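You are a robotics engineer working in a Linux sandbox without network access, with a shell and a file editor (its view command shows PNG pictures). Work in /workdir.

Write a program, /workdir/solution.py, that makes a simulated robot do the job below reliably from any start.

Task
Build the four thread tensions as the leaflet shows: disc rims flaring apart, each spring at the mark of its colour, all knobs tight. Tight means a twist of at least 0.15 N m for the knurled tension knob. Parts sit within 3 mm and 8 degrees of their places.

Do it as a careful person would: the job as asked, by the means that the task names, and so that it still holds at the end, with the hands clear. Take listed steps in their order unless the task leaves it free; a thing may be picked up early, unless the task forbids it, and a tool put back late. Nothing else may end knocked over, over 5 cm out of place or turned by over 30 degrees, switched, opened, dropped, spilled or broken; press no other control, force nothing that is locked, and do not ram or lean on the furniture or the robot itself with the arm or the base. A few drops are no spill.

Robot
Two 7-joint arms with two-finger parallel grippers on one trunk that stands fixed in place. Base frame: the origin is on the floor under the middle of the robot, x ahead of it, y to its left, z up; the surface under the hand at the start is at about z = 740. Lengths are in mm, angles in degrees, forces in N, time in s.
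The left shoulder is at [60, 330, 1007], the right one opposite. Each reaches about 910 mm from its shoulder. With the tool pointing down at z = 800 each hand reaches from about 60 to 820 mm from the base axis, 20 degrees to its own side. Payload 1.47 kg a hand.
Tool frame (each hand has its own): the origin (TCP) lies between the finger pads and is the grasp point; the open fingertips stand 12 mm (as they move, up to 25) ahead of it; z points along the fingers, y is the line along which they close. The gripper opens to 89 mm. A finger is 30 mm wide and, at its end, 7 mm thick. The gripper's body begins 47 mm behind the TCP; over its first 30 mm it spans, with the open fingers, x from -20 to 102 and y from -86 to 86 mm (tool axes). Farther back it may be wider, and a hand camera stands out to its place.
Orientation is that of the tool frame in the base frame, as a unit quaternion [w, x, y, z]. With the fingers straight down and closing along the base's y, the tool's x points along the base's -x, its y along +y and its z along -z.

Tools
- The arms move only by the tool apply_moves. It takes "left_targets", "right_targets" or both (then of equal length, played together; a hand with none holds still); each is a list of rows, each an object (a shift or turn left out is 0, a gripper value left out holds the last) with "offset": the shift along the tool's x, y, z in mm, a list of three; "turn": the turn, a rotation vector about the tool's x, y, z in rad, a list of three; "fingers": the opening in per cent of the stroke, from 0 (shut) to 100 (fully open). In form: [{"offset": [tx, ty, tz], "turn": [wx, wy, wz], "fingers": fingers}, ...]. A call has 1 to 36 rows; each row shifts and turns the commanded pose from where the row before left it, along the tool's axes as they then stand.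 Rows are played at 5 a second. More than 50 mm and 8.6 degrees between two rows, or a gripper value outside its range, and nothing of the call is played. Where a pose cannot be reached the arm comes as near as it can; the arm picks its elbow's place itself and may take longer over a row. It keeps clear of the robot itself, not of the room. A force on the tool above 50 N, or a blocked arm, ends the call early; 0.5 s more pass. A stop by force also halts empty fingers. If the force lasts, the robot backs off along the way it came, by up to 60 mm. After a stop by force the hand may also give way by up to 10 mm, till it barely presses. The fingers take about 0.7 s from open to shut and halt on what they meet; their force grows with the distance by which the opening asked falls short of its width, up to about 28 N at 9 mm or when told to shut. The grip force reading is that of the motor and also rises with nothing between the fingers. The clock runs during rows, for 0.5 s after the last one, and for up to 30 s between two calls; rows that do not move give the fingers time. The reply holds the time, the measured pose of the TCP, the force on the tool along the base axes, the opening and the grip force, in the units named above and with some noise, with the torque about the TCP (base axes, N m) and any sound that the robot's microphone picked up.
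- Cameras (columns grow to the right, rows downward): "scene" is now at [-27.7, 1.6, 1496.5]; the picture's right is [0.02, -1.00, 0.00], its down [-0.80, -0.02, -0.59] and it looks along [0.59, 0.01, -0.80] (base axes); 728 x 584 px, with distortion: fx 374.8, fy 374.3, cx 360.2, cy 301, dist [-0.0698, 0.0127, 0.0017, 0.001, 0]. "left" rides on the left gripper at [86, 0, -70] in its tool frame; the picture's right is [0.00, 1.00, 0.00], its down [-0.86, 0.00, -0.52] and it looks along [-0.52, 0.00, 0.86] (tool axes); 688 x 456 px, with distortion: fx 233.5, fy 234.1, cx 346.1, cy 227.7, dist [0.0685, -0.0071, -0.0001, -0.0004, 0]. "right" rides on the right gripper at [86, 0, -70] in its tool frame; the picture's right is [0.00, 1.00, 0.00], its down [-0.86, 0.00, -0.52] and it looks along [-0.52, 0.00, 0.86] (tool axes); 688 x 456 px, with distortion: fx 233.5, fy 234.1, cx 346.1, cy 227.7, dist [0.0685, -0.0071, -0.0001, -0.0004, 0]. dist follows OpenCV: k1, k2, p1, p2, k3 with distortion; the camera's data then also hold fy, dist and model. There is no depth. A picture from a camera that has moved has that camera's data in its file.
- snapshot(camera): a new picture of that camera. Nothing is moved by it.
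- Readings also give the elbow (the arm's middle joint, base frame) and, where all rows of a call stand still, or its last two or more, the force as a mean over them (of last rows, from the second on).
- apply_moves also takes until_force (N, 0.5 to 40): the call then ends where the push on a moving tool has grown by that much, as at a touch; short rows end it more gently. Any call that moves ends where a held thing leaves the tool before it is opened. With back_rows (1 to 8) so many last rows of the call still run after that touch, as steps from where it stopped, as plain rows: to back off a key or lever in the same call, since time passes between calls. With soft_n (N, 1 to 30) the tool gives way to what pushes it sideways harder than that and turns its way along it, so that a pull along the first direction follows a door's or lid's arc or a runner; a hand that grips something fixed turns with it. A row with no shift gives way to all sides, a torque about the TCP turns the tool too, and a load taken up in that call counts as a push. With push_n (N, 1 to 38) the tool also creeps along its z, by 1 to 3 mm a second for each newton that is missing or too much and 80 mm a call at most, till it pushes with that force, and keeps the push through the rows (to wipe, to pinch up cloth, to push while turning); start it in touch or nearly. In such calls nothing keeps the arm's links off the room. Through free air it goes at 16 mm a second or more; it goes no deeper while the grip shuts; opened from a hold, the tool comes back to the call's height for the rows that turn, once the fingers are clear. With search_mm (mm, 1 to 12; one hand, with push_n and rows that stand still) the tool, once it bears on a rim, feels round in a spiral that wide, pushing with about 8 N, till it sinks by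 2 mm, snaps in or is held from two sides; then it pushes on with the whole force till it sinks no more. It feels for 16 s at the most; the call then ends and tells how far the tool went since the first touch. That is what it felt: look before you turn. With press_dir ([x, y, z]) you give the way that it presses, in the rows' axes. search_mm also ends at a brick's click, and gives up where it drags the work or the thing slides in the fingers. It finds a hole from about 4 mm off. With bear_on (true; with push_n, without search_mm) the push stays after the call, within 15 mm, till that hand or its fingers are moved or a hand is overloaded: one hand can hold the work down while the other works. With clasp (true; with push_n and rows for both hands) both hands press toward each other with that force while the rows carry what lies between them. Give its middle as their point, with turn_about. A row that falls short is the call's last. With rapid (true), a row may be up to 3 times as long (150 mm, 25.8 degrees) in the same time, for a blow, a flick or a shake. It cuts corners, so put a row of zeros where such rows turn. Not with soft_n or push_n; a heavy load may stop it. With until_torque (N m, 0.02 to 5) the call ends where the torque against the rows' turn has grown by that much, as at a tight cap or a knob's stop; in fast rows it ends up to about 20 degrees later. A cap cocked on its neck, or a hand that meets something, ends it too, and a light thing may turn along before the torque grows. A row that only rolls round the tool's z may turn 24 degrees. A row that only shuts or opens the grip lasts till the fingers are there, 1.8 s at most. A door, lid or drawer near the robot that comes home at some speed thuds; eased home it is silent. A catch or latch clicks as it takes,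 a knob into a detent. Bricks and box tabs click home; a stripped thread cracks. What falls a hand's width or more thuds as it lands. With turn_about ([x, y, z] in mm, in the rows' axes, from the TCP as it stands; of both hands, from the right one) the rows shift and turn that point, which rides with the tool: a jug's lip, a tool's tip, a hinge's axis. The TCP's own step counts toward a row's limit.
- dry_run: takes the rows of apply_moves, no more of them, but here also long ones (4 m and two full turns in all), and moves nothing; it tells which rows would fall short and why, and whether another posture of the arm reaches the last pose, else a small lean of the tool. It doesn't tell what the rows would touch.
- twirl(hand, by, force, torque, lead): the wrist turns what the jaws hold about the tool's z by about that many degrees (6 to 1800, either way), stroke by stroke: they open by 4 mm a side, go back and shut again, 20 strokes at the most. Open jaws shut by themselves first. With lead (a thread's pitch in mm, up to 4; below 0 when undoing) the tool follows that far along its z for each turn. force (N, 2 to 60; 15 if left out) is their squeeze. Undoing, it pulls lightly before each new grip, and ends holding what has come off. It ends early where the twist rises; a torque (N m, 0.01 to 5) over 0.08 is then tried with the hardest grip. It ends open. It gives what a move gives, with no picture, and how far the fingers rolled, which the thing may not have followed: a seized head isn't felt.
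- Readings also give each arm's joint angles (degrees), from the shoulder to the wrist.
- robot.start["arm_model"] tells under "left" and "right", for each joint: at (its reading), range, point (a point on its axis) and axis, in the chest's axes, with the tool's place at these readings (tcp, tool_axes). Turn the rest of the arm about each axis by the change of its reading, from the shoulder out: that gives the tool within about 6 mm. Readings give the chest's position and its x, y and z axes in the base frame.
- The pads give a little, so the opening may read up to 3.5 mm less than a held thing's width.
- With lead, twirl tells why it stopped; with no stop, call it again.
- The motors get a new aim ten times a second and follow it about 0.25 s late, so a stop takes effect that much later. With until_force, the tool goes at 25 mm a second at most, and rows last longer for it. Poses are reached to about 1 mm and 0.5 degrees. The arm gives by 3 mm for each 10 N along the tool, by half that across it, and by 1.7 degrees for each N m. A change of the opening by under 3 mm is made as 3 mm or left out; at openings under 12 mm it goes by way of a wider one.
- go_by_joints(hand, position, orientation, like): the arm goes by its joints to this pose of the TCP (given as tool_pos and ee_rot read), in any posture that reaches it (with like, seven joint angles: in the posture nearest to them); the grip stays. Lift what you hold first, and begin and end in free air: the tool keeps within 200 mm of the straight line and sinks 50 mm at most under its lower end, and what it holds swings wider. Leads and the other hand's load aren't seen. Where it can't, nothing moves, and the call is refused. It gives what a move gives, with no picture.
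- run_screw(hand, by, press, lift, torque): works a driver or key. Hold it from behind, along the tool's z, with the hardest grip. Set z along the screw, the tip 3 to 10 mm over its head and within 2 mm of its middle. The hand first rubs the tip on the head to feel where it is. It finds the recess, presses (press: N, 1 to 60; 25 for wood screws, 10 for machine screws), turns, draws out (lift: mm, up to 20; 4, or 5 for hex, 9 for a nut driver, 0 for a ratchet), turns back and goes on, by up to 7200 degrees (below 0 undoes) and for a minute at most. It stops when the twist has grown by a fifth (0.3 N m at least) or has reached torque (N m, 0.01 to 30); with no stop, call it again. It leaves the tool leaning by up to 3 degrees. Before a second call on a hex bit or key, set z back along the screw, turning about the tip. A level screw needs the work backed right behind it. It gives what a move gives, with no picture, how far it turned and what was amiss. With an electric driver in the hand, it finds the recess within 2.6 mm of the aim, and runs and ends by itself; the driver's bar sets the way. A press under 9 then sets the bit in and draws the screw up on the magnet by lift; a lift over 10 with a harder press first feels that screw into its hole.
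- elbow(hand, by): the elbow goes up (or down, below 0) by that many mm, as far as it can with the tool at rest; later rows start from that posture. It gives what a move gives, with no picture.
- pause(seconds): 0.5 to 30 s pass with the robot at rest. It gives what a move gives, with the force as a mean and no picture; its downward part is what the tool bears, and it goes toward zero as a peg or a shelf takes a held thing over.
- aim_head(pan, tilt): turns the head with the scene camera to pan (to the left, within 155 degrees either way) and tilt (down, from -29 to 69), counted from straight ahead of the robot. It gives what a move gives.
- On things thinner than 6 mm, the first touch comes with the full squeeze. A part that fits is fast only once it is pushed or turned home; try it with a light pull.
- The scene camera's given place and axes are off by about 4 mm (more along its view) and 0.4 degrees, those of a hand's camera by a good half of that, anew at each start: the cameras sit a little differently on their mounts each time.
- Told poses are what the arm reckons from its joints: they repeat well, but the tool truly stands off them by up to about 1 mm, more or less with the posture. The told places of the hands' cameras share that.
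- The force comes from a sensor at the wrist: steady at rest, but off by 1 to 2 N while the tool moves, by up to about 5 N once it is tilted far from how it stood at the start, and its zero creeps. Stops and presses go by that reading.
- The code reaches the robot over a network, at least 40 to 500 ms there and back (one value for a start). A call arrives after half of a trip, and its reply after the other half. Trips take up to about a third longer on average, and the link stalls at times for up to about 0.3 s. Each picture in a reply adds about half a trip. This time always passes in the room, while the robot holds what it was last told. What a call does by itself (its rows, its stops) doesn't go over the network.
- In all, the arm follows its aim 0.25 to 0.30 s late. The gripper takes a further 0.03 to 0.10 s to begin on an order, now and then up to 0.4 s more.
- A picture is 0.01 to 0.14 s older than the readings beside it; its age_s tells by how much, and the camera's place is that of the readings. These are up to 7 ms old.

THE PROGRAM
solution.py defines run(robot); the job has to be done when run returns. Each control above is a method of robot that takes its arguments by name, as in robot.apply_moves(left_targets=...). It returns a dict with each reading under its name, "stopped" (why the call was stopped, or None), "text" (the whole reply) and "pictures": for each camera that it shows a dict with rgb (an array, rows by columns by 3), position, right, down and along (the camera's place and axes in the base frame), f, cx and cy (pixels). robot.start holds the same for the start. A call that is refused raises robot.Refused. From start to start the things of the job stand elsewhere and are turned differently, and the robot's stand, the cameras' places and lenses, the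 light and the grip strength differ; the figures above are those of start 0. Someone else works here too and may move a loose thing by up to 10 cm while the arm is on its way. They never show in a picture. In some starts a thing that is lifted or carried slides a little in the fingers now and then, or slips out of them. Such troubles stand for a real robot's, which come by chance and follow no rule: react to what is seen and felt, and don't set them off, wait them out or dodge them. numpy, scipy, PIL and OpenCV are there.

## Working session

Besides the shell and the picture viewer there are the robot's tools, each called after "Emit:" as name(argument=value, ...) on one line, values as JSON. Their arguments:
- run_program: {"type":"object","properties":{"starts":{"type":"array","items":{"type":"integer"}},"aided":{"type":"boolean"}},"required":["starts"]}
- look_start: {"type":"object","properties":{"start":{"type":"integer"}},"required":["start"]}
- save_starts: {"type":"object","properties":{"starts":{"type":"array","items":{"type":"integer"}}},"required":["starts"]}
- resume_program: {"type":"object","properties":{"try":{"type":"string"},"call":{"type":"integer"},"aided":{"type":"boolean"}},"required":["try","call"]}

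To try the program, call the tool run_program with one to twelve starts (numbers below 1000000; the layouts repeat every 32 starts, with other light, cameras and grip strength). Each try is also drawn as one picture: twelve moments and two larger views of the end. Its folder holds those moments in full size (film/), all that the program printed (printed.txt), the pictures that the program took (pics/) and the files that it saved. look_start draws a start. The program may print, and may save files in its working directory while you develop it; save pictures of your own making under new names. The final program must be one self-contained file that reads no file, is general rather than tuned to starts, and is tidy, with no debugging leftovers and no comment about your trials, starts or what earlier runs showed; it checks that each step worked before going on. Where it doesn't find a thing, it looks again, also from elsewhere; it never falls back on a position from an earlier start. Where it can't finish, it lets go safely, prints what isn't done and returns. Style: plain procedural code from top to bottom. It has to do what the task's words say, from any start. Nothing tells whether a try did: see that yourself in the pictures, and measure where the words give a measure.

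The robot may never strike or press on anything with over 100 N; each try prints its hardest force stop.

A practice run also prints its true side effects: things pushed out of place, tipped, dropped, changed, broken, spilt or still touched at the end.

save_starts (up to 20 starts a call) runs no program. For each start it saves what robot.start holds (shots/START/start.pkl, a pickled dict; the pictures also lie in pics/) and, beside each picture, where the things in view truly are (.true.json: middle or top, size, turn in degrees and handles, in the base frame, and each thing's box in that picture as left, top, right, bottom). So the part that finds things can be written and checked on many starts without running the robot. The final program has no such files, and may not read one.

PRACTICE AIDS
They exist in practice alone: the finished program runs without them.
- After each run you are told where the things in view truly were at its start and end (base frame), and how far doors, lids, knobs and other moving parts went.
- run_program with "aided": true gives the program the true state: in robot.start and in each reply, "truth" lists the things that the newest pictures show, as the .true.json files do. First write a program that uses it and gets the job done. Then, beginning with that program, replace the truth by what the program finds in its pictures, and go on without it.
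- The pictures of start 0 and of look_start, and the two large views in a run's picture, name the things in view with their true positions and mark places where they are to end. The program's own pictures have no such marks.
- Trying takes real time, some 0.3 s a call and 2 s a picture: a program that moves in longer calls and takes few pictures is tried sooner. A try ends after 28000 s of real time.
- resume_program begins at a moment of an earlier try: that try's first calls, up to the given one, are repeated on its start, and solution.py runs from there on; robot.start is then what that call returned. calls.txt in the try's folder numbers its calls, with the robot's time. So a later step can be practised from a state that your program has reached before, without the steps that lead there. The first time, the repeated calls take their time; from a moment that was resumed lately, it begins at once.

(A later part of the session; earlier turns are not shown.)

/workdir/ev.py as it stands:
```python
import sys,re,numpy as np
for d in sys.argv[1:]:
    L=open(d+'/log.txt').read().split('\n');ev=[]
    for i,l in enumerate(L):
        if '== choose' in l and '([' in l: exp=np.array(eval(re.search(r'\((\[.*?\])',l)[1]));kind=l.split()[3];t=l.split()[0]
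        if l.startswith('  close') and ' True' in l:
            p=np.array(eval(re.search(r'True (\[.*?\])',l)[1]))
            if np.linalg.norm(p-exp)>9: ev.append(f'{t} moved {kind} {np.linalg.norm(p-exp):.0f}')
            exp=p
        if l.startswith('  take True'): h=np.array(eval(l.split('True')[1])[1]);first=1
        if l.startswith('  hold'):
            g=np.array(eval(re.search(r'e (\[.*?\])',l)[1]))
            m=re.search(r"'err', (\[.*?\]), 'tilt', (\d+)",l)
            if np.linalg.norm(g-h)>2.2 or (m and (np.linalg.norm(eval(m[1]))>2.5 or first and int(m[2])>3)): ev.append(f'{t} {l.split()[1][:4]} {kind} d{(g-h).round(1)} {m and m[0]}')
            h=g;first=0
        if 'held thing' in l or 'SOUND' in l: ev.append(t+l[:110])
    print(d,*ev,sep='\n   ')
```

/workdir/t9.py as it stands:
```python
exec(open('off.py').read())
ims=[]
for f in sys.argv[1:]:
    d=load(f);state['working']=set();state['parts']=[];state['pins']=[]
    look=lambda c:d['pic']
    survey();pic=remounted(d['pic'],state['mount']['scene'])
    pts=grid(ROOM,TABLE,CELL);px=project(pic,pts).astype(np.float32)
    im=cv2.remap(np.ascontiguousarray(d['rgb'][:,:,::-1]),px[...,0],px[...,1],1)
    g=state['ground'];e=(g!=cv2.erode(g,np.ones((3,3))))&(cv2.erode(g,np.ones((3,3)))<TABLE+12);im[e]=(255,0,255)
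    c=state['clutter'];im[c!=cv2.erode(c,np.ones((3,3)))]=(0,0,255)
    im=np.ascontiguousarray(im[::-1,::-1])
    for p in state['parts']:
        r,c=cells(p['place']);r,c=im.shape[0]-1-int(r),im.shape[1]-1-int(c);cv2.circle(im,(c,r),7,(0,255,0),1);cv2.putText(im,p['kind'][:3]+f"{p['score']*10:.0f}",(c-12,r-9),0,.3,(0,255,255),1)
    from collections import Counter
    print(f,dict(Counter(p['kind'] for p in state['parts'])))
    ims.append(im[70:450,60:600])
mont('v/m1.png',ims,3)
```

Emit:
run_program(starts=[14,15,16,17,18,19,20,21,22,23,24,25], aided=true)

```text
start 14: the program ran to its end; ended at 1776 s after 692 calls; force stops 0; side effects: none; picture: runs/015_start14/film.png
truly, at the start (base frame, mm): spacer bush middle [393.0, 9.0, 748.0], turned -150.0 degrees; steel tension disc middle [652.0, -80.0, 778.0], turned -86.0 degrees; brass tension disc middle [716.0, -75.0, 778.0], turned -86.0 degrees; tension spring middle [732.0, 79.0, 752.0], turned -22.0 degrees; spacer bush middle [444.0, 180.0, 748.0], turned -120.0 degrees; steel tension disc middle [657.0, -143.0, 778.0], turned -86.0 degrees; brass tension disc middle [720.0, -139.0, 778.0], turned -86.0 degrees; tension spring middle [501.0, 135.0, 752.0], turned 35.0 degrees; spacer bush middle [421.0, -119.0, 748.0], turned 162.0 degrees; steel tension disc middle [661.0, -207.0, 778.0], turned -86.0 degrees; brass tension disc middle [725.0, -203.0, 778.0], turned -86.0 degrees; tension spring middle [660.0, 147.0, 752.0], turned -105.0 degrees; spacer bush middle [632.0, 85.0, 748.0], turned -55.0 degrees; steel tension disc middle [666.0, -271.0, 778.0], turned -86.0 degrees; brass tension disc middle [730.0, -266.0, 778.0], turned -86.0 degrees; tension spring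 middle [516.0, 85.0, 752.0], turned 141.0 degrees
truly, at the end (base frame, mm): spacer bush middle [540.0, -198.0, 766.0], turned -152.0 degrees; steel tension disc middle [540.0, -12.0, 776.0], turned -80.0 degrees; brass tension disc middle [540.0, -12.0, 780.0], turned -60.0 degrees; tension spring middle [541.0, -12.0, 794.0], turned -23.0 degrees; steel tension disc middle [540.0, -74.0, 776.0], turned -41.0 degrees; brass tension disc middle [540.0, -198.0, 780.0], turned -85.0 degrees; tension spring middle [541.0, -74.0, 794.0], turned 17.0 degrees; brass tension disc middle [540.0, -74.0, 780.0], turned -90.0 degrees; tension spring middle [540.0, -136.0, 794.0], turned -109.0 degrees; steel tension disc middle [540.0, -198.0, 776.0], turned -47.0 degrees; brass tension disc middle [540.0, -136.0, 780.0], turned -70.0 degrees; tension spring middle [539.0, -199.0, 794.0], turned 117.0 degrees; knurled tension knob middle [540.0, -74.0, 816.0], turned 28.0 degrees; knurled tension knob middle [430.0, -229.0, 750.0], turned 53.0 degrees; knurled tension knob middle [540.0, -198.0, 816.0], turned -169.0 degrees; knurled tension knob middle [540.0, -12.0, 816.0], turned 90.0 degrees
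Not done [1547] 2 4 the knob would not go on
All four tensions are built.

start 15: the program ran to its end; ended at 1786 s after 678 calls; force stops 0; side effects: none; picture: runs/015_start15/film.png
truly, at the start (base frame, mm): spacer bush middle [828.0, 265.0, 748.0], turned 34.0 degrees; steel tension disc middle [661.0, 68.0, 778.0], turned -94.0 degrees; brass tension disc middle [725.0, 64.0, 778.0], turned -94.0 degrees; tension spring middle [651.0, 147.0, 752.0], turned -121.0 degrees; spacer bush middle [420.0, 213.0, 748.0], turned -47.0 degrees; steel tension disc middle [657.0, 5.0, 778.0], turned -94.0 degrees; brass tension disc middle [720.0, 0.0, 778.0], turned -94.0 degrees; tension spring middle [499.0, 201.0, 752.0], turned -77.0 degrees; spacer bush middle [379.0, 61.0, 748.0], turned -41.0 degrees; steel tension disc middle [652.0, -59.0, 778.0], turned -94.0 degrees; brass tension disc middle [716.0, -64.0, 778.0], turned -94.0 degrees; tension spring middle [699.0, 199.0, 752.0], turned -77.0 degrees; spacer bush middle [593.0, 199.0, 748.0], turned -36.0 degrees; steel tension disc middle [647.0, -123.0, 778.0], turned -94.0 degrees; brass tension disc middle [711.0, -128.0, 778.0], turned -94.0 degrees; tension spring middle [661.0, 192.0, 752.0], turned -137.0 degrees
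truly, at the end (base frame, mm): spacer bush middle [828.0, 265.0, 748.0], turned 34.0 degrees; steel tension disc middle [540.0, -98.0, 760.0], turned -105.0 degrees; brass tension disc middle [540.0, -98.0, 764.0], turned -111.0 degrees; tension spring middle [541.0, 88.0, 794.0], turned -133.0 degrees; steel tension disc middle [540.0, -36.0, 776.0], turned -62.0 degrees; brass tension disc middle [540.0, -36.0, 780.0], turned -110.0 degrees; tension spring middle [541.0, 27.0, 794.0], turned -105.0 degrees; spacer bush middle [539.0, 26.0, 766.0], turned -84.0 degrees; steel tension disc middle [540.0, 26.0, 776.0], turned -75.0 degrees; brass tension disc middle [540.0, 26.0, 780.0], turned -98.0 degrees; tension spring middle [539.0, -36.0, 794.0], turned -52.0 degrees; spacer bush middle [540.0, 88.0, 766.0], turned -64.0 degrees; steel tension disc middle [541.0, 88.0, 776.0], turned -82.0 degrees; brass tension disc middle [540.0, 88.0, 780.0], turned -115.0 degrees; tension spring middle [540.0, -98.0, 778.0], turned -151.0 degrees; knurled tension knob middle [540.0, 88.0, 816.0], turned 129.0 degrees
Not done [655] 3 0 no bush could be put on the blue stud
All four tensions are built.

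start 16: the program ran to its end; ended at 1849 s after 656 calls; force stops 0; side effects: none; picture: runs/015_start16/film.png
truly, at the start (base frame, mm): spacer bush middle [666.0, -15.0, 748.0], turned 74.0 degrees; steel tension disc middle [713.0, -97.0, 778.0], turned -97.0 degrees; brass tension disc middle [777.0, -105.0, 778.0], turned -97.0 degrees; tension spring middle [706.0, 63.0, 752.0], turned 143.0 degrees; spacer bush middle [673.0, 156.0, 748.0], turned -120.0 degrees; steel tension disc middle [705.0, -160.0, 778.0], turned -97.0 degrees; brass tension disc middle [769.0, -168.0, 778.0], turned -97.0 degrees; tension spring middle [657.0, 49.0, 752.0], turned -156.0 degrees; spacer bush middle [635.0, 96.0, 748.0], turned 178.0 degrees; steel tension disc middle [697.0, -223.0, 778.0], turned -97.0 degrees; brass tension disc middle [760.0, -232.0, 778.0], turned -97.0 degrees; tension spring middle [777.0, 214.0, 752.0], turned -14.0 degrees; spacer bush middle [769.0, 15.0, 748.0], turned -127.0 degrees; steel tension disc middle [689.0, -287.0, 778.0], turned -97.0 degrees; brass tension disc middle [752.0, -295.0, 778.0], turned -97.0 degrees; tension spring middle [678.0, 114.0, 752.0], turned 118.0 degrees
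truly, at the end (base frame, mm): steel tension disc middle [590.0, -62.0, 776.0], turned -84.0 degrees; brass tension disc middle [590.0, -248.0, 780.0], turned -107.0 degrees; tension spring middle [591.0, -62.0, 794.0], turned 123.0 degrees; steel tension disc middle [590.0, -249.0, 776.0], turned -57.0 degrees; brass tension disc middle [590.0, -186.0, 780.0], turned -97.0 degrees; tension spring middle [590.0, -123.0, 794.0], turned 176.0 degrees; spacer bush middle [590.0, -62.0, 766.0], turned 132.0 degrees; steel tension disc middle [590.0, -186.0, 776.0], turned -39.0 degrees; brass tension disc middle [590.0, -124.0, 780.0], turned -78.0 degrees; tension spring middle [591.0, -186.0, 794.0], turned -36.0 degrees; steel tension disc middle [590.0, -124.0, 776.0], turned -53.0 degrees; brass tension disc middle [590.0, -62.0, 780.0], turned -90.0 degrees; tension spring middle [589.0, -249.0, 794.0], turned 89.0 degrees; knurled tension knob middle [590.0, -248.0, 816.0], turned -27.0 degrees; knurled tension knob middle [590.0, -62.0, 816.0], turned 36.0 degrees; knurled tension knob middle [590.0, -186.0, 816.0], turned -31.0 degrees
All four tensions are built.

start 17: the program ran to its end; ended at 1783 s after 727 calls; force stops 0; side effects: none; picture: runs/015_start17/film.png
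truly, at the start (base frame, mm): spacer bush middle [375.0, 5.0, 748.0], turned -53.0 degrees; steel tension disc middle [670.0, 80.0, 778.0], turned -95.0 degrees; brass tension disc middle [734.0, 74.0, 778.0], turned -95.0 degrees; tension spring middle [655.0, 247.0, 752.0], turned 116.0 degrees; spacer bush middle [407.0, -91.0, 748.0], turned 119.0 degrees; steel tension disc middle [664.0, 16.0, 778.0], turned -95.0 degrees; brass tension disc middle [728.0, 10.0, 778.0], turned -95.0 degrees; tension spring middle [598.0, 251.0, 752.0], turned -88.0 degrees; spacer bush middle [536.0, 215.0, 748.0], turned -153.0 degrees; steel tension disc middle [658.0, -47.0, 778.0], turned -95.0 degrees; brass tension disc middle [722.0, -53.0, 778.0], turned -95.0 degrees; tension spring middle [701.0, 283.0, 752.0], turned -8.0 degrees; spacer bush middle [447.0, -3.0, 748.0], turned 137.0 degrees; steel tension disc middle [652.0, -111.0, 778.0], turned -95.0 degrees; brass tension disc middle [716.0, -117.0, 778.0], turned -95.0 degrees; tension spring middle [541.0, 277.0, 752.0], turned 47.0 degrees
truly, at the end (base frame, mm): steel tension disc middle [540.0, -98.0, 776.0], turned -76.0 degrees; brass tension disc middle [540.0, 88.0, 780.0], turned -92.0 degrees; tension spring middle [541.0, 89.0, 794.0], turned 112.0 degrees; spacer bush middle [540.0, 88.0, 766.0], turned 127.0 degrees; steel tension disc middle [540.0, 88.0, 776.0], turned -96.0 degrees; brass tension disc middle [540.0, -36.0, 780.0], turned -122.0 degrees; tension spring middle [540.0, 26.0, 794.0], turned -82.0 degrees; steel tension disc middle [540.0, -35.0, 776.0], turned -63.0 degrees; brass tension disc middle [540.0, -98.0, 780.0], turned -99.0 degrees; tension spring middle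 [540.0, -36.0, 794.0], turned -28.0 degrees; spacer bush middle [540.0, 26.0, 766.0], turned 152.0 degrees; steel tension disc middle [540.0, 27.0, 776.0], turned -66.0 degrees; brass tension disc middle [540.0, 26.0, 780.0], turned -92.0 degrees; tension spring middle [540.0, -98.0, 794.0], turned 28.0 degrees; knurled tension knob middle [540.0, 88.0, 816.0], turned -28.0 degrees; knurled tension knob middle [540.0, -36.0, 816.0], turned -87.0 degrees
All four tensions are built.

start 18: the program ran to its end; ended at 1685 s after 661 calls; force stops 0; side effects: none; picture: runs/015_start18/film.png
truly, at the start (base frame, mm): spacer bush middle [462.0, -170.0, 748.0], turned -132.0 degrees; steel tension disc middle [697.0, 14.0, 778.0], turned -91.0 degrees; brass tension disc middle [761.0, 13.0, 778.0], turned -91.0 degrees; tension spring middle [683.0, 254.0, 752.0], turned 127.0 degrees; spacer bush middle [447.0, 165.0, 748.0], turned -162.0 degrees; steel tension disc middle [696.0, -50.0, 778.0], turned -91.0 degrees; brass tension disc middle [760.0, -51.0, 778.0], turned -91.0 degrees; tension spring middle [767.0, 81.0, 752.0], turned 146.0 degrees; spacer bush middle [745.0, 278.0, 748.0], turned -56.0 degrees; steel tension disc middle [695.0, -114.0, 778.0], turned -91.0 degrees; brass tension disc middle [759.0, -115.0, 778.0], turned -91.0 degrees; tension spring middle [843.0, 228.0, 752.0], turned 146.0 degrees; spacer bush middle [583.0, 207.0, 748.0], turned 76.0 degrees; steel tension disc middle [694.0, -178.0, 778.0], turned -91.0 degrees; brass tension disc middle [758.0, -179.0, 778.0], turned -91.0 degrees; tension spring middle [688.0, 146.0, 752.0], turned 70.0 degrees
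truly, at the end (base frame, mm): spacer bush middle [590.0, -24.0, 766.0], turned -80.0 degrees; steel tension disc middle [590.0, 38.0, 776.0], turned -94.0 degrees; brass tension disc middle [590.0, 38.0, 780.0], turned -78.0 degrees; tension spring middle [590.0, 37.0, 794.0], turned 119.0 degrees; steel tension disc middle [590.0, -147.0, 776.0], turned -78.0 degrees; brass tension disc middle [590.0, -24.0, 780.0], turned -47.0 degrees; tension spring middle [590.0, -24.0, 794.0], turned 174.0 degrees; spacer bush middle [590.0, 38.0, 766.0], turned -97.0 degrees; steel tension disc middle [590.0, -85.0, 776.0], turned -56.0 degrees; brass tension disc middle [590.0, -86.0, 780.0], turned -96.0 degrees; tension spring middle [591.0, -87.0, 794.0], turned 128.0 degrees; steel tension disc middle [590.0, -23.0, 776.0], turned -38.0 degrees; brass tension disc middle [590.0, -148.0, 780.0], turned -111.0 degrees; tension spring middle [590.0, -149.0, 794.0], turned 55.0 degrees; knurled tension knob middle [590.0, -86.0, 816.0], turned 160.0 degrees; knurled tension knob middle [590.0, 38.0, 816.0], turned 157.0 degrees
All four tensions are built.

start 19: the program ran to its end; ended at 1767 s after 651 calls; force stops 0; side effects: none; picture: runs/015_start19/film.png
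truly, at the start (base frame, mm): spacer bush middle [708.0, 98.0, 748.0], turned 128.0 degrees; steel tension disc middle [636.0, 30.0, 778.0], turned -87.0 degrees; brass tension disc middle [700.0, 32.0, 778.0], turned -87.0 degrees; tension spring middle [627.0, 133.0, 752.0], turned 150.0 degrees; spacer bush middle [465.0, -120.0, 748.0], turned 51.0 degrees; steel tension disc middle [639.0, -34.0, 778.0], turned -87.0 degrees; brass tension disc middle [703.0, -32.0, 778.0], turned -87.0 degrees; tension spring middle [599.0, 176.0, 752.0], turned -6.0 degrees; spacer bush middle [295.0, 34.0, 748.0], turned 149.0 degrees; steel tension disc middle [642.0, -98.0, 778.0], turned -87.0 degrees; brass tension disc middle [705.0, -95.0, 778.0], turned -87.0 degrees; tension spring middle [715.0, 158.0, 752.0], turned -50.0 degrees; spacer bush middle [640.0, 249.0, 748.0], turned -3.0 degrees; steel tension disc middle [644.0, -162.0, 778.0], turned -87.0 degrees; brass tension disc middle [708.0, -159.0, 778.0], turned -87.0 degrees; tension spring middle [514.0, 178.0, 752.0], turned 61.0 degrees
truly, at the end (base frame, mm): steel tension disc middle [540.0, 38.0, 776.0], turned -89.0 degrees; brass tension disc middle [540.0, -148.0, 780.0], turned -102.0 degrees; tension spring middle [541.0, 39.0, 794.0], turned 152.0 degrees; steel tension disc middle [540.0, -24.0, 776.0], turned -52.0 degrees; brass tension disc middle [540.0, -24.0, 780.0], turned -98.0 degrees; tension spring middle [539.0, -24.0, 794.0], turned -33.0 degrees; spacer bush middle [540.0, -147.0, 766.0], turned 122.0 degrees; steel tension disc middle [540.0, -86.0, 776.0], turned -79.0 degrees; brass tension disc middle [540.0, 38.0, 780.0], turned -107.0 degrees; tension spring middle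 [540.0, -85.0, 794.0], turned -60.0 degrees; spacer bush middle [540.0, 38.0, 766.0], turned -33.0 degrees; steel tension disc middle [540.0, -148.0, 776.0], turned -50.0 degrees; brass tension disc middle [540.0, -86.0, 780.0], turned -89.0 degrees; tension spring middle [540.0, -147.0, 794.0], turned 18.0 degrees; knurled tension knob middle [540.0, 38.0, 816.0], turned 54.0 degrees; knurled tension knob middle [540.0, -24.0, 816.0], turned 93.0 degrees
All four tensions are built.

start 20: the program ran to its end; ended at 1669 s after 634 calls; force stops 0; side effects: none; picture: runs/015_start20/film.png
truly, at the start (base frame, mm): spacer bush middle [427.0, 168.0, 748.0], turned -30.0 degrees; steel tension disc middle [714.0, -21.0, 778.0], turned -94.0 degrees; brass tension disc middle [778.0, -25.0, 778.0], turned -94.0 degrees; tension spring middle [739.0, 86.0, 752.0], turned 51.0 degrees; spacer bush middle [448.0, 243.0, 748.0], turned 95.0 degrees; steel tension disc middle [710.0, -85.0, 778.0], turned -94.0 degrees; brass tension disc middle [774.0, -89.0, 778.0], turned -94.0 degrees; tension spring middle [589.0, 227.0, 752.0], turned -80.0 degrees; spacer bush middle [510.0, 56.0, 748.0], turned -81.0 degrees; steel tension disc middle [706.0, -149.0, 778.0], turned -94.0 degrees; brass tension disc middle [770.0, -153.0, 778.0], turned -94.0 degrees; tension spring middle [865.0, 263.0, 752.0], turned -10.0 degrees; spacer bush middle [607.0, 153.0, 748.0], turned -120.0 degrees; steel tension disc middle [702.0, -213.0, 778.0], turned -94.0 degrees; brass tension disc middle [766.0, -217.0, 778.0], turned -94.0 degrees; tension spring middle [761.0, 206.0, 752.0], turned -87.0 degrees
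truly, at the end (base frame, mm): steel tension disc middle [590.0, 38.0, 776.0], turned -93.0 degrees; brass tension disc middle [590.0, -148.0, 780.0], turned -100.0 degrees; tension spring middle [590.0, 38.0, 794.0], turned 57.0 degrees; spacer bush middle [590.0, -24.0, 766.0], turned 35.0 degrees; steel tension disc middle [590.0, -148.0, 776.0], turned -71.0 degrees; brass tension disc middle [590.0, -86.0, 780.0], turned -98.0 degrees; tension spring middle [590.0, -25.0, 794.0], turned -74.0 degrees; steel tension disc middle [590.0, -86.0, 776.0], turned -53.0 degrees; brass tension disc middle [590.0, -24.0, 780.0], turned -88.0 degrees; tension spring middle [590.0, -87.0, 794.0], turned -30.0 degrees; spacer bush middle [590.0, 38.0, 766.0], turned -125.0 degrees; steel tension disc middle [590.0, -24.0, 776.0], turned -36.0 degrees; brass tension disc middle [590.0, 38.0, 780.0], turned -80.0 degrees; tension spring middle [590.0, -148.0, 794.0], turned -105.0 degrees; knurled tension knob middle [590.0, 38.0, 816.0], turned -130.0 degrees; knurled tension knob middle [590.0, -24.0, 816.0], turned 68.0 degrees
All four tensions are built.

start 21: the program ran to its end; ended at 1871 s after 671 calls; force stops 0; side effects: none; picture: runs/015_start21/film.png
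truly, at the start (base frame, mm): spacer bush middle [608.0, -170.0, 748.0], turned -38.0 degrees; steel tension disc middle [673.0, 73.0, 778.0], turned -90.0 degrees; brass tension disc middle [737.0, 73.0, 778.0], turned -90.0 degrees; tension spring middle [743.0, 149.0, 752.0], turned -91.0 degrees; spacer bush middle [365.0, 210.0, 748.0], turned 8.0 degrees; steel tension disc middle [672.0, 9.0, 778.0], turned -90.0 degrees; brass tension disc middle [736.0, 9.0, 778.0], turned -90.0 degrees; tension spring middle [596.0, 155.0, 752.0], turned -120.0 degrees; spacer bush middle [410.0, 51.0, 748.0], turned -91.0 degrees; steel tension disc middle [672.0, -55.0, 778.0], turned -90.0 degrees; brass tension disc middle [736.0, -55.0, 778.0], turned -90.0 degrees; tension spring middle [660.0, 227.0, 752.0], turned 11.0 degrees; spacer bush middle [554.0, 193.0, 748.0], turned -54.0 degrees; steel tension disc middle [672.0, -119.0, 778.0], turned -90.0 degrees; brass tension disc middle [736.0, -119.0, 778.0], turned -90.0 degrees; tension spring middle [557.0, 255.0, 752.0], turned 107.0 degrees
truly, at the end (base frame, mm): steel tension disc middle [540.0, 88.0, 776.0], turned -94.0 degrees; brass tension disc middle [540.0, 88.0, 780.0], turned -51.0 degrees; tension spring middle [540.0, 88.0, 794.0], turned -90.0 degrees; steel tension disc middle [540.0, -36.0, 776.0], turned -81.0 degrees; brass tension disc middle [540.0, -98.0, 780.0], turned -107.0 degrees; tension spring middle [539.0, 26.0, 794.0], turned -124.0 degrees; steel tension disc middle [540.0, -98.0, 776.0], turned -82.0 degrees; brass tension disc middle [540.0, -36.0, 780.0], turned -96.0 degrees; tension spring middle [540.0, -36.0, 794.0], turned -2.0 degrees; spacer bush middle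 [540.0, -98.0, 766.0], turned -77.0 degrees; steel tension disc middle [540.0, 27.0, 776.0], turned -56.0 degrees; brass tension disc middle [540.0, 26.0, 780.0], turned -83.0 degrees; tension spring middle [540.0, -99.0, 794.0], turned 91.0 degrees; knurled tension knob middle [540.0, 88.0, 816.0], turned 148.0 degrees; knurled tension knob middle [540.0, 26.0, 816.0], turned -6.0 degrees; knurled tension knob middle [540.0, -98.0, 816.0], turned -95.0 degrees
All four tensions are built.

start 22: the program ran to its end; ended at 1678 s after 640 calls; force stops 0; side effects: none; picture: runs/015_start22/film.png
truly, at the start (base frame, mm): spacer bush middle [745.0, 131.0, 748.0], turned 155.0 degrees; steel tension disc middle [640.0, 9.0, 778.0], turned -91.0 degrees; brass tension disc middle [704.0, 7.0, 778.0], turned -91.0 degrees; tension spring middle [661.0, 108.0, 752.0], turned -115.0 degrees; spacer bush middle [392.0, -26.0, 748.0], turned -123.0 degrees; steel tension disc middle [639.0, -55.0, 778.0], turned -91.0 degrees; brass tension disc middle [703.0, -57.0, 778.0], turned -91.0 degrees; tension spring middle [576.0, 110.0, 752.0], turned -129.0 degrees; spacer bush middle [364.0, 16.0, 748.0], turned -104.0 degrees; steel tension disc middle [637.0, -119.0, 778.0], turned -91.0 degrees; brass tension disc middle [701.0, -121.0, 778.0], turned -91.0 degrees; tension spring middle [636.0, 150.0, 752.0], turned -110.0 degrees; spacer bush middle [415.0, 69.0, 748.0], turned 163.0 degrees; steel tension disc middle [636.0, -183.0, 778.0], turned -91.0 degrees; brass tension disc middle [700.0, -185.0, 778.0], turned -91.0 degrees; tension spring middle [529.0, 146.0, 752.0], turned 84.0 degrees
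truly, at the end (base frame, mm): spacer bush middle [540.0, -198.0, 766.0], turned 112.0 degrees; steel tension disc middle [541.0, -74.0, 776.0], turned -68.0 degrees; brass tension disc middle [540.0, -74.0, 780.0], turned -51.0 degrees; tension spring middle [541.0, -12.0, 794.0], turned -130.0 degrees; brass tension disc middle [540.0, -198.0, 780.0], turned -103.0 degrees; tension spring middle [357.0, -156.0, 752.0], turned 38.0 degrees; steel tension disc middle [540.0, -136.0, 776.0], turned -87.0 degrees; brass tension disc middle [540.0, -136.0, 780.0], turned -94.0 degrees; tension spring middle [541.0, -137.0, 794.0], turned -140.0 degrees; steel tension disc middle [540.0, -198.0, 776.0], turned -52.0 degrees; brass tension disc middle [540.0, -12.0, 780.0], turned -97.0 degrees; tension spring middle [541.0, -198.0, 794.0], turned 37.0 degrees; knurled tension knob middle [540.0, -12.0, 816.0], turned 65.0 degrees; knurled tension knob middle [540.0, -74.0, 816.0], turned 136.0 degrees; knurled tension knob middle [540.0, -198.0, 816.0], turned -74.0 degrees; knurled tension knob middle [540.0, -136.0, 816.0], turned -25.0 degrees
Not done [948] 1 3 the spring would not go on
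All four tensions are built.

start 23: the program ran to its end; ended at 1578 s after 657 calls; force stops 0; side effects: none; picture: runs/015_start23/film.png
truly, at the start (base frame, mm): spacer bush middle [792.0, 137.0, 748.0], turned 72.0 degrees; steel tension disc middle [706.0, 27.0, 778.0], turned -84.0 degrees; brass tension disc middle [769.0, 33.0, 778.0], turned -84.0 degrees; tension spring middle [747.0, 216.0, 752.0], turned 174.0 degrees; spacer bush middle [625.0, 211.0, 748.0], turned -100.0 degrees; steel tension disc middle [712.0, -37.0, 778.0], turned -84.0 degrees; brass tension disc middle [776.0, -31.0, 778.0], turned -84.0 degrees; tension spring middle [692.0, 98.0, 752.0], turned 20.0 degrees; spacer bush middle [462.0, 34.0, 748.0], turned 141.0 degrees; steel tension disc middle [718.0, -101.0, 778.0], turned -84.0 degrees; brass tension disc middle [782.0, -94.0, 778.0], turned -84.0 degrees; tension spring middle [754.0, 164.0, 752.0], turned 11.0 degrees; spacer bush middle [485.0, -106.0, 748.0], turned 8.0 degrees; steel tension disc middle [725.0, -164.0, 778.0], turned -84.0 degrees; brass tension disc middle [788.0, -158.0, 778.0], turned -84.0 degrees; tension spring middle [581.0, 134.0, 752.0], turned -49.0 degrees
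truly, at the end (base frame, mm): steel tension disc middle [590.0, -86.0, 776.0], turned -50.0 degrees; brass tension disc middle [590.0, -24.0, 780.0], turned -45.0 degrees; tension spring middle [590.0, 38.0, 794.0], turned 171.0 degrees; spacer bush middle [590.0, -24.0, 766.0], turned -79.0 degrees; steel tension disc middle [590.0, 38.0, 776.0], turned -85.0 degrees; brass tension disc middle [590.0, -148.0, 780.0], turned -98.0 degrees; tension spring middle [590.0, -24.0, 794.0], turned 34.0 degrees; steel tension disc middle [590.0, -24.0, 776.0], turned -39.0 degrees; brass tension disc middle [590.0, -86.0, 780.0], turned -96.0 degrees; tension spring middle [591.0, -86.0, 794.0], turned 3.0 degrees; spacer bush middle [590.0, 38.0, 766.0], turned 11.0 degrees; steel tension disc middle [590.0, -148.0, 776.0], turned -59.0 degrees; brass tension disc middle [590.0, 39.0, 780.0], turned -96.0 degrees; tension spring middle [591.0, -147.0, 794.0], turned -58.0 degrees; knurled tension knob middle [506.0, -93.0, 750.0], turned -174.0 degrees; knurled tension knob middle [590.0, 38.0, 816.0], turned -175.0 degrees
Not done [1360] 2 4 the knob would not go on
All four tensions are built.

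start 24: the program ran to its end; ended at 1467 s after 624 calls; force stops 0; side effects: none; picture: runs/015_start24/film.png
truly, at the start (base frame, mm): spacer bush middle [538.0, 198.0, 748.0], turned -124.0 degrees; steel tension disc middle [712.0, 55.0, 778.0], turned -91.0 degrees; brass tension disc middle [776.0, 54.0, 778.0], turned -91.0 degrees; tension spring middle [622.0, 226.0, 752.0], turned -111.0 degrees; spacer bush middle [462.0, 126.0, 748.0], turned 91.0 degrees; steel tension disc middle [711.0, -9.0, 778.0], turned -91.0 degrees; brass tension disc middle [775.0, -10.0, 778.0], turned -91.0 degrees; tension spring middle [643.0, 288.0, 752.0], turned 51.0 degrees; spacer bush middle [423.0, -30.0, 748.0], turned 169.0 degrees; steel tension disc middle [710.0, -73.0, 778.0], turned -91.0 degrees; brass tension disc middle [774.0, -74.0, 778.0], turned -91.0 degrees; tension spring middle [732.0, 323.0, 752.0], turned 18.0 degrees; spacer bush middle [583.0, 180.0, 748.0], turned -153.0 degrees; steel tension disc middle [709.0, -137.0, 778.0], turned -91.0 degrees; brass tension disc middle [773.0, -138.0, 778.0], turned -91.0 degrees; tension spring middle [791.0, 293.0, 752.0], turned 35.0 degrees
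truly, at the end (base frame, mm): spacer bush middle [590.0, 88.0, 766.0], turned -147.0 degrees; steel tension disc middle [590.0, 88.0, 776.0], turned -94.0 degrees; brass tension disc middle [776.0, 54.0, 778.0], turned -91.0 degrees; tension spring middle [590.0, 88.0, 794.0], turned -111.0 degrees; spacer bush middle [590.0, 26.0, 766.0], turned 101.0 degrees; steel tension disc middle [590.0, 27.0, 776.0], turned -60.0 degrees; brass tension disc middle [775.0, -10.0, 778.0], turned -91.0 degrees; tension spring middle [590.0, 25.0, 794.0], turned 57.0 degrees; steel tension disc middle [591.0, -98.0, 776.0], turned -54.0 degrees; brass tension disc middle [590.0, 26.0, 780.0], turned -82.0 degrees; tension spring middle [590.0, -36.0, 790.0], turned 14.0 degrees; steel tension disc middle [590.0, -36.0, 776.0], turned -121.0 degrees; brass tension disc middle [590.0, 89.0, 780.0], turned -92.0 degrees; tension spring middle [591.0, -97.0, 790.0], turned 11.0 degrees; knurled tension knob middle [590.0, -36.0, 816.0], turned -57.0 degrees; knurled tension knob middle [482.0, 43.0, 750.0], turned -27.0 degrees
Not done [340] 0 4 the knob would not go on
Not done [669] 2 2 no brass could be put on the red stud
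Not done [669] 3 2 no brass could be put on the blue stud
All four tensions are built.

start 25: the program ran to its end; ended at 1739 s after 674 calls; force stops 0; side effects: none; picture: runs/015_start25/film.png
truly, at the start (base frame, mm): spacer bush middle [566.0, 333.0, 748.0], turned -34.0 degrees; steel tension disc middle [654.0, 83.0, 778.0], turned -85.0 degrees; brass tension disc middle [718.0, 88.0, 778.0], turned -85.0 degrees; tension spring middle [708.0, 173.0, 752.0], turned 0.0 degrees; spacer bush middle [426.0, 70.0, 748.0], turned 98.0 degrees; steel tension disc middle [660.0, 19.0, 778.0], turned -85.0 degrees; brass tension disc middle [724.0, 25.0, 778.0], turned -85.0 degrees; tension spring middle [671.0, 162.0, 752.0], turned -61.0 degrees; spacer bush middle [394.0, 248.0, 748.0], turned 41.0 degrees; steel tension disc middle [666.0, -45.0, 778.0], turned -85.0 degrees; brass tension disc middle [729.0, -39.0, 778.0], turned -85.0 degrees; tension spring middle [673.0, 329.0, 752.0], turned 49.0 degrees; spacer bush middle [713.0, 411.0, 748.0], turned -113.0 degrees; steel tension disc middle [671.0, -109.0, 778.0], turned -85.0 degrees; brass tension disc middle [735.0, -103.0, 778.0], turned -85.0 degrees; tension spring middle [486.0, 288.0, 752.0], turned 52.0 degrees
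truly, at the end (base frame, mm): spacer bush middle [540.0, 139.0, 766.0], turned -71.0 degrees; steel tension disc middle [540.0, 138.0, 776.0], turned -82.0 degrees; brass tension disc middle [540.0, 14.0, 780.0], turned -56.0 degrees; tension spring middle [540.0, 138.0, 794.0], turned -21.0 degrees; steel tension disc middle [540.0, -48.0, 776.0], turned -72.0 degrees; brass tension disc middle [540.0, -48.0, 780.0], turned -98.0 degrees; tension spring middle [540.0, 76.0, 794.0], turned -44.0 degrees; steel tension disc middle [540.0, 14.0, 776.0], turned -56.0 degrees; brass tension disc middle [540.0, 138.0, 780.0], turned -63.0 degrees; tension spring middle [541.0, 14.0, 794.0], turned 33.0 degrees; steel tension disc middle [540.0, 76.0, 776.0], turned -39.0 degrees; brass tension disc middle [540.0, 76.0, 780.0], turned -90.0 degrees; tension spring middle [540.0, -49.0, 794.0], turned 10.0 degrees; knurled tension knob middle [540.0, 138.0, 816.0], turned -85.0 degrees; knurled tension knob middle [540.0, 14.0, 816.0], turned 3.0 degrees; knurled tension knob middle [540.0, 76.0, 816.0], turned -97.0 degrees
All four tensions are built.
```

```bash
cd /workdir; python3 ev.py runs/015_start* | cut -c1-150; for s in 14 22 23 24; do echo "-- $s"; grep -B7 -m1 'thread False' runs/015_start$s/log.txt | cut -c1-150; done; grep -h -e SWING -e '  off' runs/015_start*/log.txt | cut -c1-200; for s in 15 24; do grep -m1 survey runs/015_start$s/log.txt | cut -c1-520; done; grep -c '  hold' runs/015_start*/log.txt | cut -d: -f2 | tr '\n' ' '
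```

```text
runs/015_start14
   [196] p026 brass d[1.4 0.5 0.8] 'err', [0.6, 0.0, 5.7], 'tilt', 1
   [196] p027 brass d[-3.8 -0.1  2.9] 'err', [-0.5, -0.3, 0.6], 'tilt', 16
   [1502]    stop go_by_joints None stopped (left hand): the held thing left [430.6, -191.3, 917.1] [-4.3, -3.2, -2.5]
   [1502]    SOUND ['heard: thud']
runs/015_start15
   [992] moved red 98
runs/015_start16
   [660] moved bush 70
runs/015_start17
   [1129] moved knob 54
runs/015_start18
runs/015_start19
runs/015_start20
runs/015_start21
runs/015_start22
   [563] moved bush 62
   [616] p045 steel d[-1.1 -0.2 -0.4] 'err', [-0.3, -0.8, 1.7], 'tilt', 4
   [916]    SOUND ['heard: thud']
   [1241] p078 knob d[-0.4 -0.3  0. ] 'err', [-75.0, -71.3, 34.5], 'tilt', 0
   [1461] p082 knob d[-0.4 -1.1  0. ] 'err', [-75.9, -124.0, 33.7], 'tilt', 0
runs/015_start23
   [694] p048 steel d[-0.9  0.4 -0.4] 'err', [-0.9, -0.2, 0.1], 'tilt', 4
   [871] p059 brass d[-0.1 -0.3 -0.1] 'err', [0.8, -0.4, 0.5], 'tilt', 5
   [1322]    SOUND ['heard: thud']
   [1360] p082 knob d[-0.2  0.2  0. ] 'err', [9.9, -60.9, 100.5], 'tilt', 180
runs/015_start24
   [307]    stop go_by_joints None stopped (left hand): the held thing left [513.7, 97.9, 915.5] [0.3, 0.2, 0.8]
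   [307]    SOUND ['heard: thud']
   [818] p095 knob d[-0.9  0.1  0. ] 'err', [-31.3, 179.1, 99.6], 'tilt', 0
   [1249] p102 knob d[-0.5  0.1  0. ] 'err', [-74.3, -73.6, 34.0], 'tilt', 0
runs/015_start25
   [1498] p087 knob d[ 0.4 -0.4  0. ] 'err', [-72.0, -81.4, 34.7], 'tilt', 0
-- 14
  close p083_close_look_knob True [365.8, -284.7, 740.0] None
  close p084_close_look_knob True [365.7, -284.4, 740.0] None
  take True (27.2, [0.4, 0.1, 31.4], [62.0, 50.0, 2.0, 55.0, -2.0, 75.0, 1.0])
    stop go_by_joints None stopped (left hand): the held thing left [430.6, -191.3, 917.1] [-4.3, -3.2, -2.5]
    SOUND ['heard: thud']
    SWING refused left [474.0, -99.0, 915.0] [0.0, -0.0, -29.0] 543.0 [55.0, 37.0, -1.0, 73.0, 0.0, 70.0, 10.0]
    off left [474.3, -99.3, 890.0] [10.2, 5.0, 2.2] [-0.1, -0.3, 1.0] stretch 537.0 [49.0, 29.0, -5.0, 91.0, 3.0, 60.0, 15.0] []
  thread False [474.7, -99.3, 840.1] [-0.2, 0.4, -0.1]
-- 22
    stop apply_moves 4 stopped in row 3 (right hand): the force [533.6, -200.1, 810.4] [0.0, 1.7, 1.8]
  seated p062_is_seated_brass True ([540.0, -198.0, 780.0], 0)
[916] == choose green 1 ([577.0, 108.0, 740.0], 'right', 'tilt', 24, 'cost', 0.1, 'yaws', [40.0, 13.0], 'lift', 0.0, 1)
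  close p063_close_look_green True [576.0, 109.4, 740.0] ('err', [-0.0, -0.6], 'tilt', 0)
  take True (14.8, [-8.1, -0.0, 31.4], [39.0, 29.0, 1.0, 100.0, -2.0, 27.0, 2.0])
    stop apply_moves 8 stopped in row 3 (right hand): the held  [461.8, -92.8, 873.0] [0.1, 1.2, 1.5]
    SOUND ['heard: thud']
  thread False [467.1, -91.5, 841.0] [0.1, 1.2, 1.5]
-- 23
[1322] == choose knob 2 ([478.0, -183.0, 740.0], 'right', 'tilt', 0, 'cost', 0.6, 'yaws', [49.0, 10.0], 'lift', 0.0, 2)
  close p077_close_look_knob True [478.8, -183.2, 740.0] None
  take True (27.4, [0.3, 0.6, 30.9], [16.0, 1.0, 4.0, 130.0, 0.0, 50.0, -30.0])
  hold p078_thread_on_knob None [0.8, -0.1, 30.9] lean 0.3 J [26.0, 14.0, 1.0] None
  refit [-0.1, 0.14, 0.02, 0.04]
    stop apply_moves None stopped in row 4 (right hand): the held  [590.7, -86.2, 871.6] [0.3, -0.2, 0.1]
    SOUND ['heard: thud']
  thread False [591.6, -86.5, 822.2] [0.2, -0.4, -0.1]
-- 24
  thread True [588.7, 87.1, 805.4] [0.1, 0.8, 0.8]
  seated p036_is_seated_yellow True ([590.0, 88.0, 794.0], 0)
[307] == choose knob 0 ([391.0, -135.0, 740.0], 'left', 'tilt', 0, 'cost', 0.1, 'yaws', [-55.0, -10.0], 'lift', 0.0, 0)
  close p037_close_look_knob True [388.6, -132.7, 740.0] None
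  take True (27.2, [-0.2, 0.1, 31.6], [54.0, 22.0, 1.0, 100.0, -1.0, 57.0, 0.0])
    stop go_by_joints None stopped (left hand): the held thing left [513.7, 97.9, 915.5] [0.3, 0.2, 0.8]
    SOUND ['heard: thud']
  thread False [516.1, 100.7, 839.9] [-0.1, 0.8, 1.1]
    SWING refused left [474.0, -99.0, 915.0] [0.0, -0.0, -29.0] 543.0 [55.0, 37.0, -1.0, 73.0, 0.0, 70.0, 10.0]
    off left [474.3, -99.3, 890.0] [10.2, 5.0, 2.2] [-0.1, -0.3, 1.0] stretch 537.0 [49.0, 29.0, -5.0, 91.0, 3.0, 60.0, 15.0] []
[88] survey [-5.9, 4.5, -3.6] knob(475,-275)0.70 knob(531,-196)0.65 knob(440,-170)0.65 knob(536,-264)0.64 brass(710,-127)0.82 brass(715,-64)0.81 brass(722,65)0.76 brass(718,1)0.75 steel(658,6)0.88 steel(653,-58)0.86 steel(648,-122)0.86 steel(662,70)0.84 yellow(638,350)0.87 yellow(650,147)0.86 yellow(578,350)0.82 yellow(518,350)0.78 green(497,202)0.79 red(697,200)0.74 blue(660,192)0.66 blue(663,454)0.53 blue(661,517)0.48 blue(721,452)0.46 bush(825,264)0.89 bush(378,61)0.89 bush(418,214)0.87 bush(591,200)0.81 bush(62
[82] survey [5.8, -5.8, 4.5] knob(391,-135)0.73 knob(549,-178)0.70 knob(678,-269)0.68 knob(623,-158)0.66 brass(768,-8)0.84 brass(768,-72)0.82 brass(769,54)0.82 brass(768,-136)0.80 steel(708,56)0.90 steel(708,-72)0.87 steel(708,-8)0.87 steel(706,-135)0.82 yellow(625,348)0.89 yellow(686,349)0.89 yellow(618,224)0.87 yellow(566,348)0.84 green(640,286)0.82 red(727,321)0.90 blue(710,453)0.60 blue(787,292)0.55 blue(711,514)0.55 blue(769,454)0.50 blue(768,508)0.46 bush(462,124)0.95 bush(535,196)0.95 bush(424,-32)0.94 bush(
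24 20 23 29 23 20 21 23 20 23 18 22 
```

```bash
cd /workdir && python3 t9.py runs/015_start15/p018*.png runs/015_start24/p018*.png runs/015_start20/p018*.png; grep -A2 'choose bush 3' runs/015_start15/log.txt | grep -v survey | cut -c1-140 | head; grep  'choose brass' runs/015_start24/log.txt | head -4; grep -A9 -m1 'choose brass' runs/015_start14/log.txt | cut -c1-150
```

```text
runs/015_start15/p018_survey_scene.png {'knob': 4, 'brass': 4, 'steel': 4, 'yellow': 4, 'green': 1, 'red': 1, 'blue': 4, 'bush': 7}
runs/015_start24/p018_survey_scene.png {'knob': 4, 'brass': 4, 'steel': 4, 'yellow': 4, 'green': 1, 'red': 1, 'blue': 5, 'bush': 7}
runs/015_start20/p018_survey_scene.png {'knob': 4, 'brass': 4, 'steel': 4, 'yellow': 4, 'green': 1, 'red': 1, 'blue': 7, 'bush': 7}
[595] == choose bush 3 ([825.0, 264.5, 740.0], 'left', 'tilt', 34, 'cost', 4.5, 'yaws', [-5.0, -27.0], 'lift', 15.2, 3)
  close p043_close_look_bush False [825.0, 264.5, 740.0] ('err', [-3.0, -0.5], 'tilt', 0)
  take False None
[611] == choose bush 3 ([620.0, 518.5, 740.0], 'left', 'tilt', 44, 'cost', 7.6, 'yaws', [4.0, -12.0], 'lift', 0.0, 3)
  close p044_close_look_bush False [620.0, 518.5, 740.0] ('err', [-208.0, 253.5], 'tilt', 0)
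  take False None
[621] == choose bush 3 ([525.0, 447.5, 740.0], 'left', 'tilt', 24, 'cost', 11.7, 'yaws', [14.0, -27.0], 'lift', 13.2, 3)
  close p045_close_look_bush False [525.0, 447.5, 740.0] ('err', [-303.0, 182.5], 'tilt', 0)
  take False None
[629] == choose bush 3 None
[177] == choose brass 0 ([769.0, 54.5, 776.0], 'left', 'tilt', 34, 'cost', 3.3, 'yaws', [-21.0, -10.0], 'lift', 15.6, 0)
[186] == choose brass 0 ([768.5, -8.5, 776.0], 'left', 'tilt', 34, 'cost', 3.3, 'yaws', [-26.0, -10.0], 'lift', 15.6, 0)
[192] == choose brass 0 ([768.5, -135.5, 776.0], 'right', 'tilt', 34, 'cost', 3.5, 'yaws', [15.0, 8.0], 'lift', 15.6, 0)
[614] == choose brass 1 ([768.5, -72.0, 776.0], 'right', 'tilt', 24, 'cost', 5.3, 'yaws', [20.0, 19.0], 'lift', 11.1, 1)
[196] == choose brass 0 ([714.0, -73.5, 776.0], 'left', 'tilt', 34, 'cost', 3.5, 'yaws', [-32.0, -5.0], 'lift', 15.6, 0)
  close p025_close_look_brass True [715.7, -75.1, 776.0] ('err', [-0.3, -0.1], 'tilt', 0)
  take True (33.2, [-1.6, -0.5, 15.5], [22.0, 44.0, 12.0, 82.0, -18.0, 22.0, 12.0])
  hold p026_thread_on_brass None [-0.2, 0.0, 16.3] lean 16.0 J [88.0, 13.0, -47.0] ('err', [0.6, 0.0, 5.7], 'tilt', 1)
  refit [-0.8, -0.17, 0.71, -0.09]
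    stop apply_moves 3 stopped in row 5 (left hand): the force  [534.5, -12.2, 839.4] [0.3, -0.1, 0.5]
    stop apply_moves 2.5 stopped in row 4 (left hand): the force  [534.8, -12.4, 839.3] [0.3, 0.0, 0.4]
  hold p027_thread_on_brass None [-4.0, -0.1, 19.2] lean 0.3 J [62.0, 11.0, -20.0] ('err', [-0.5, -0.3, 0.6], 'tilt', 16)
  refit [-0.45, 0.04, 0.88, -0.02]
    stop apply_moves 2.5 stopped in row 18 (left hand): the force [537.7, -12.0, 831.0] [-0.6, 0.0, -0.2]
```

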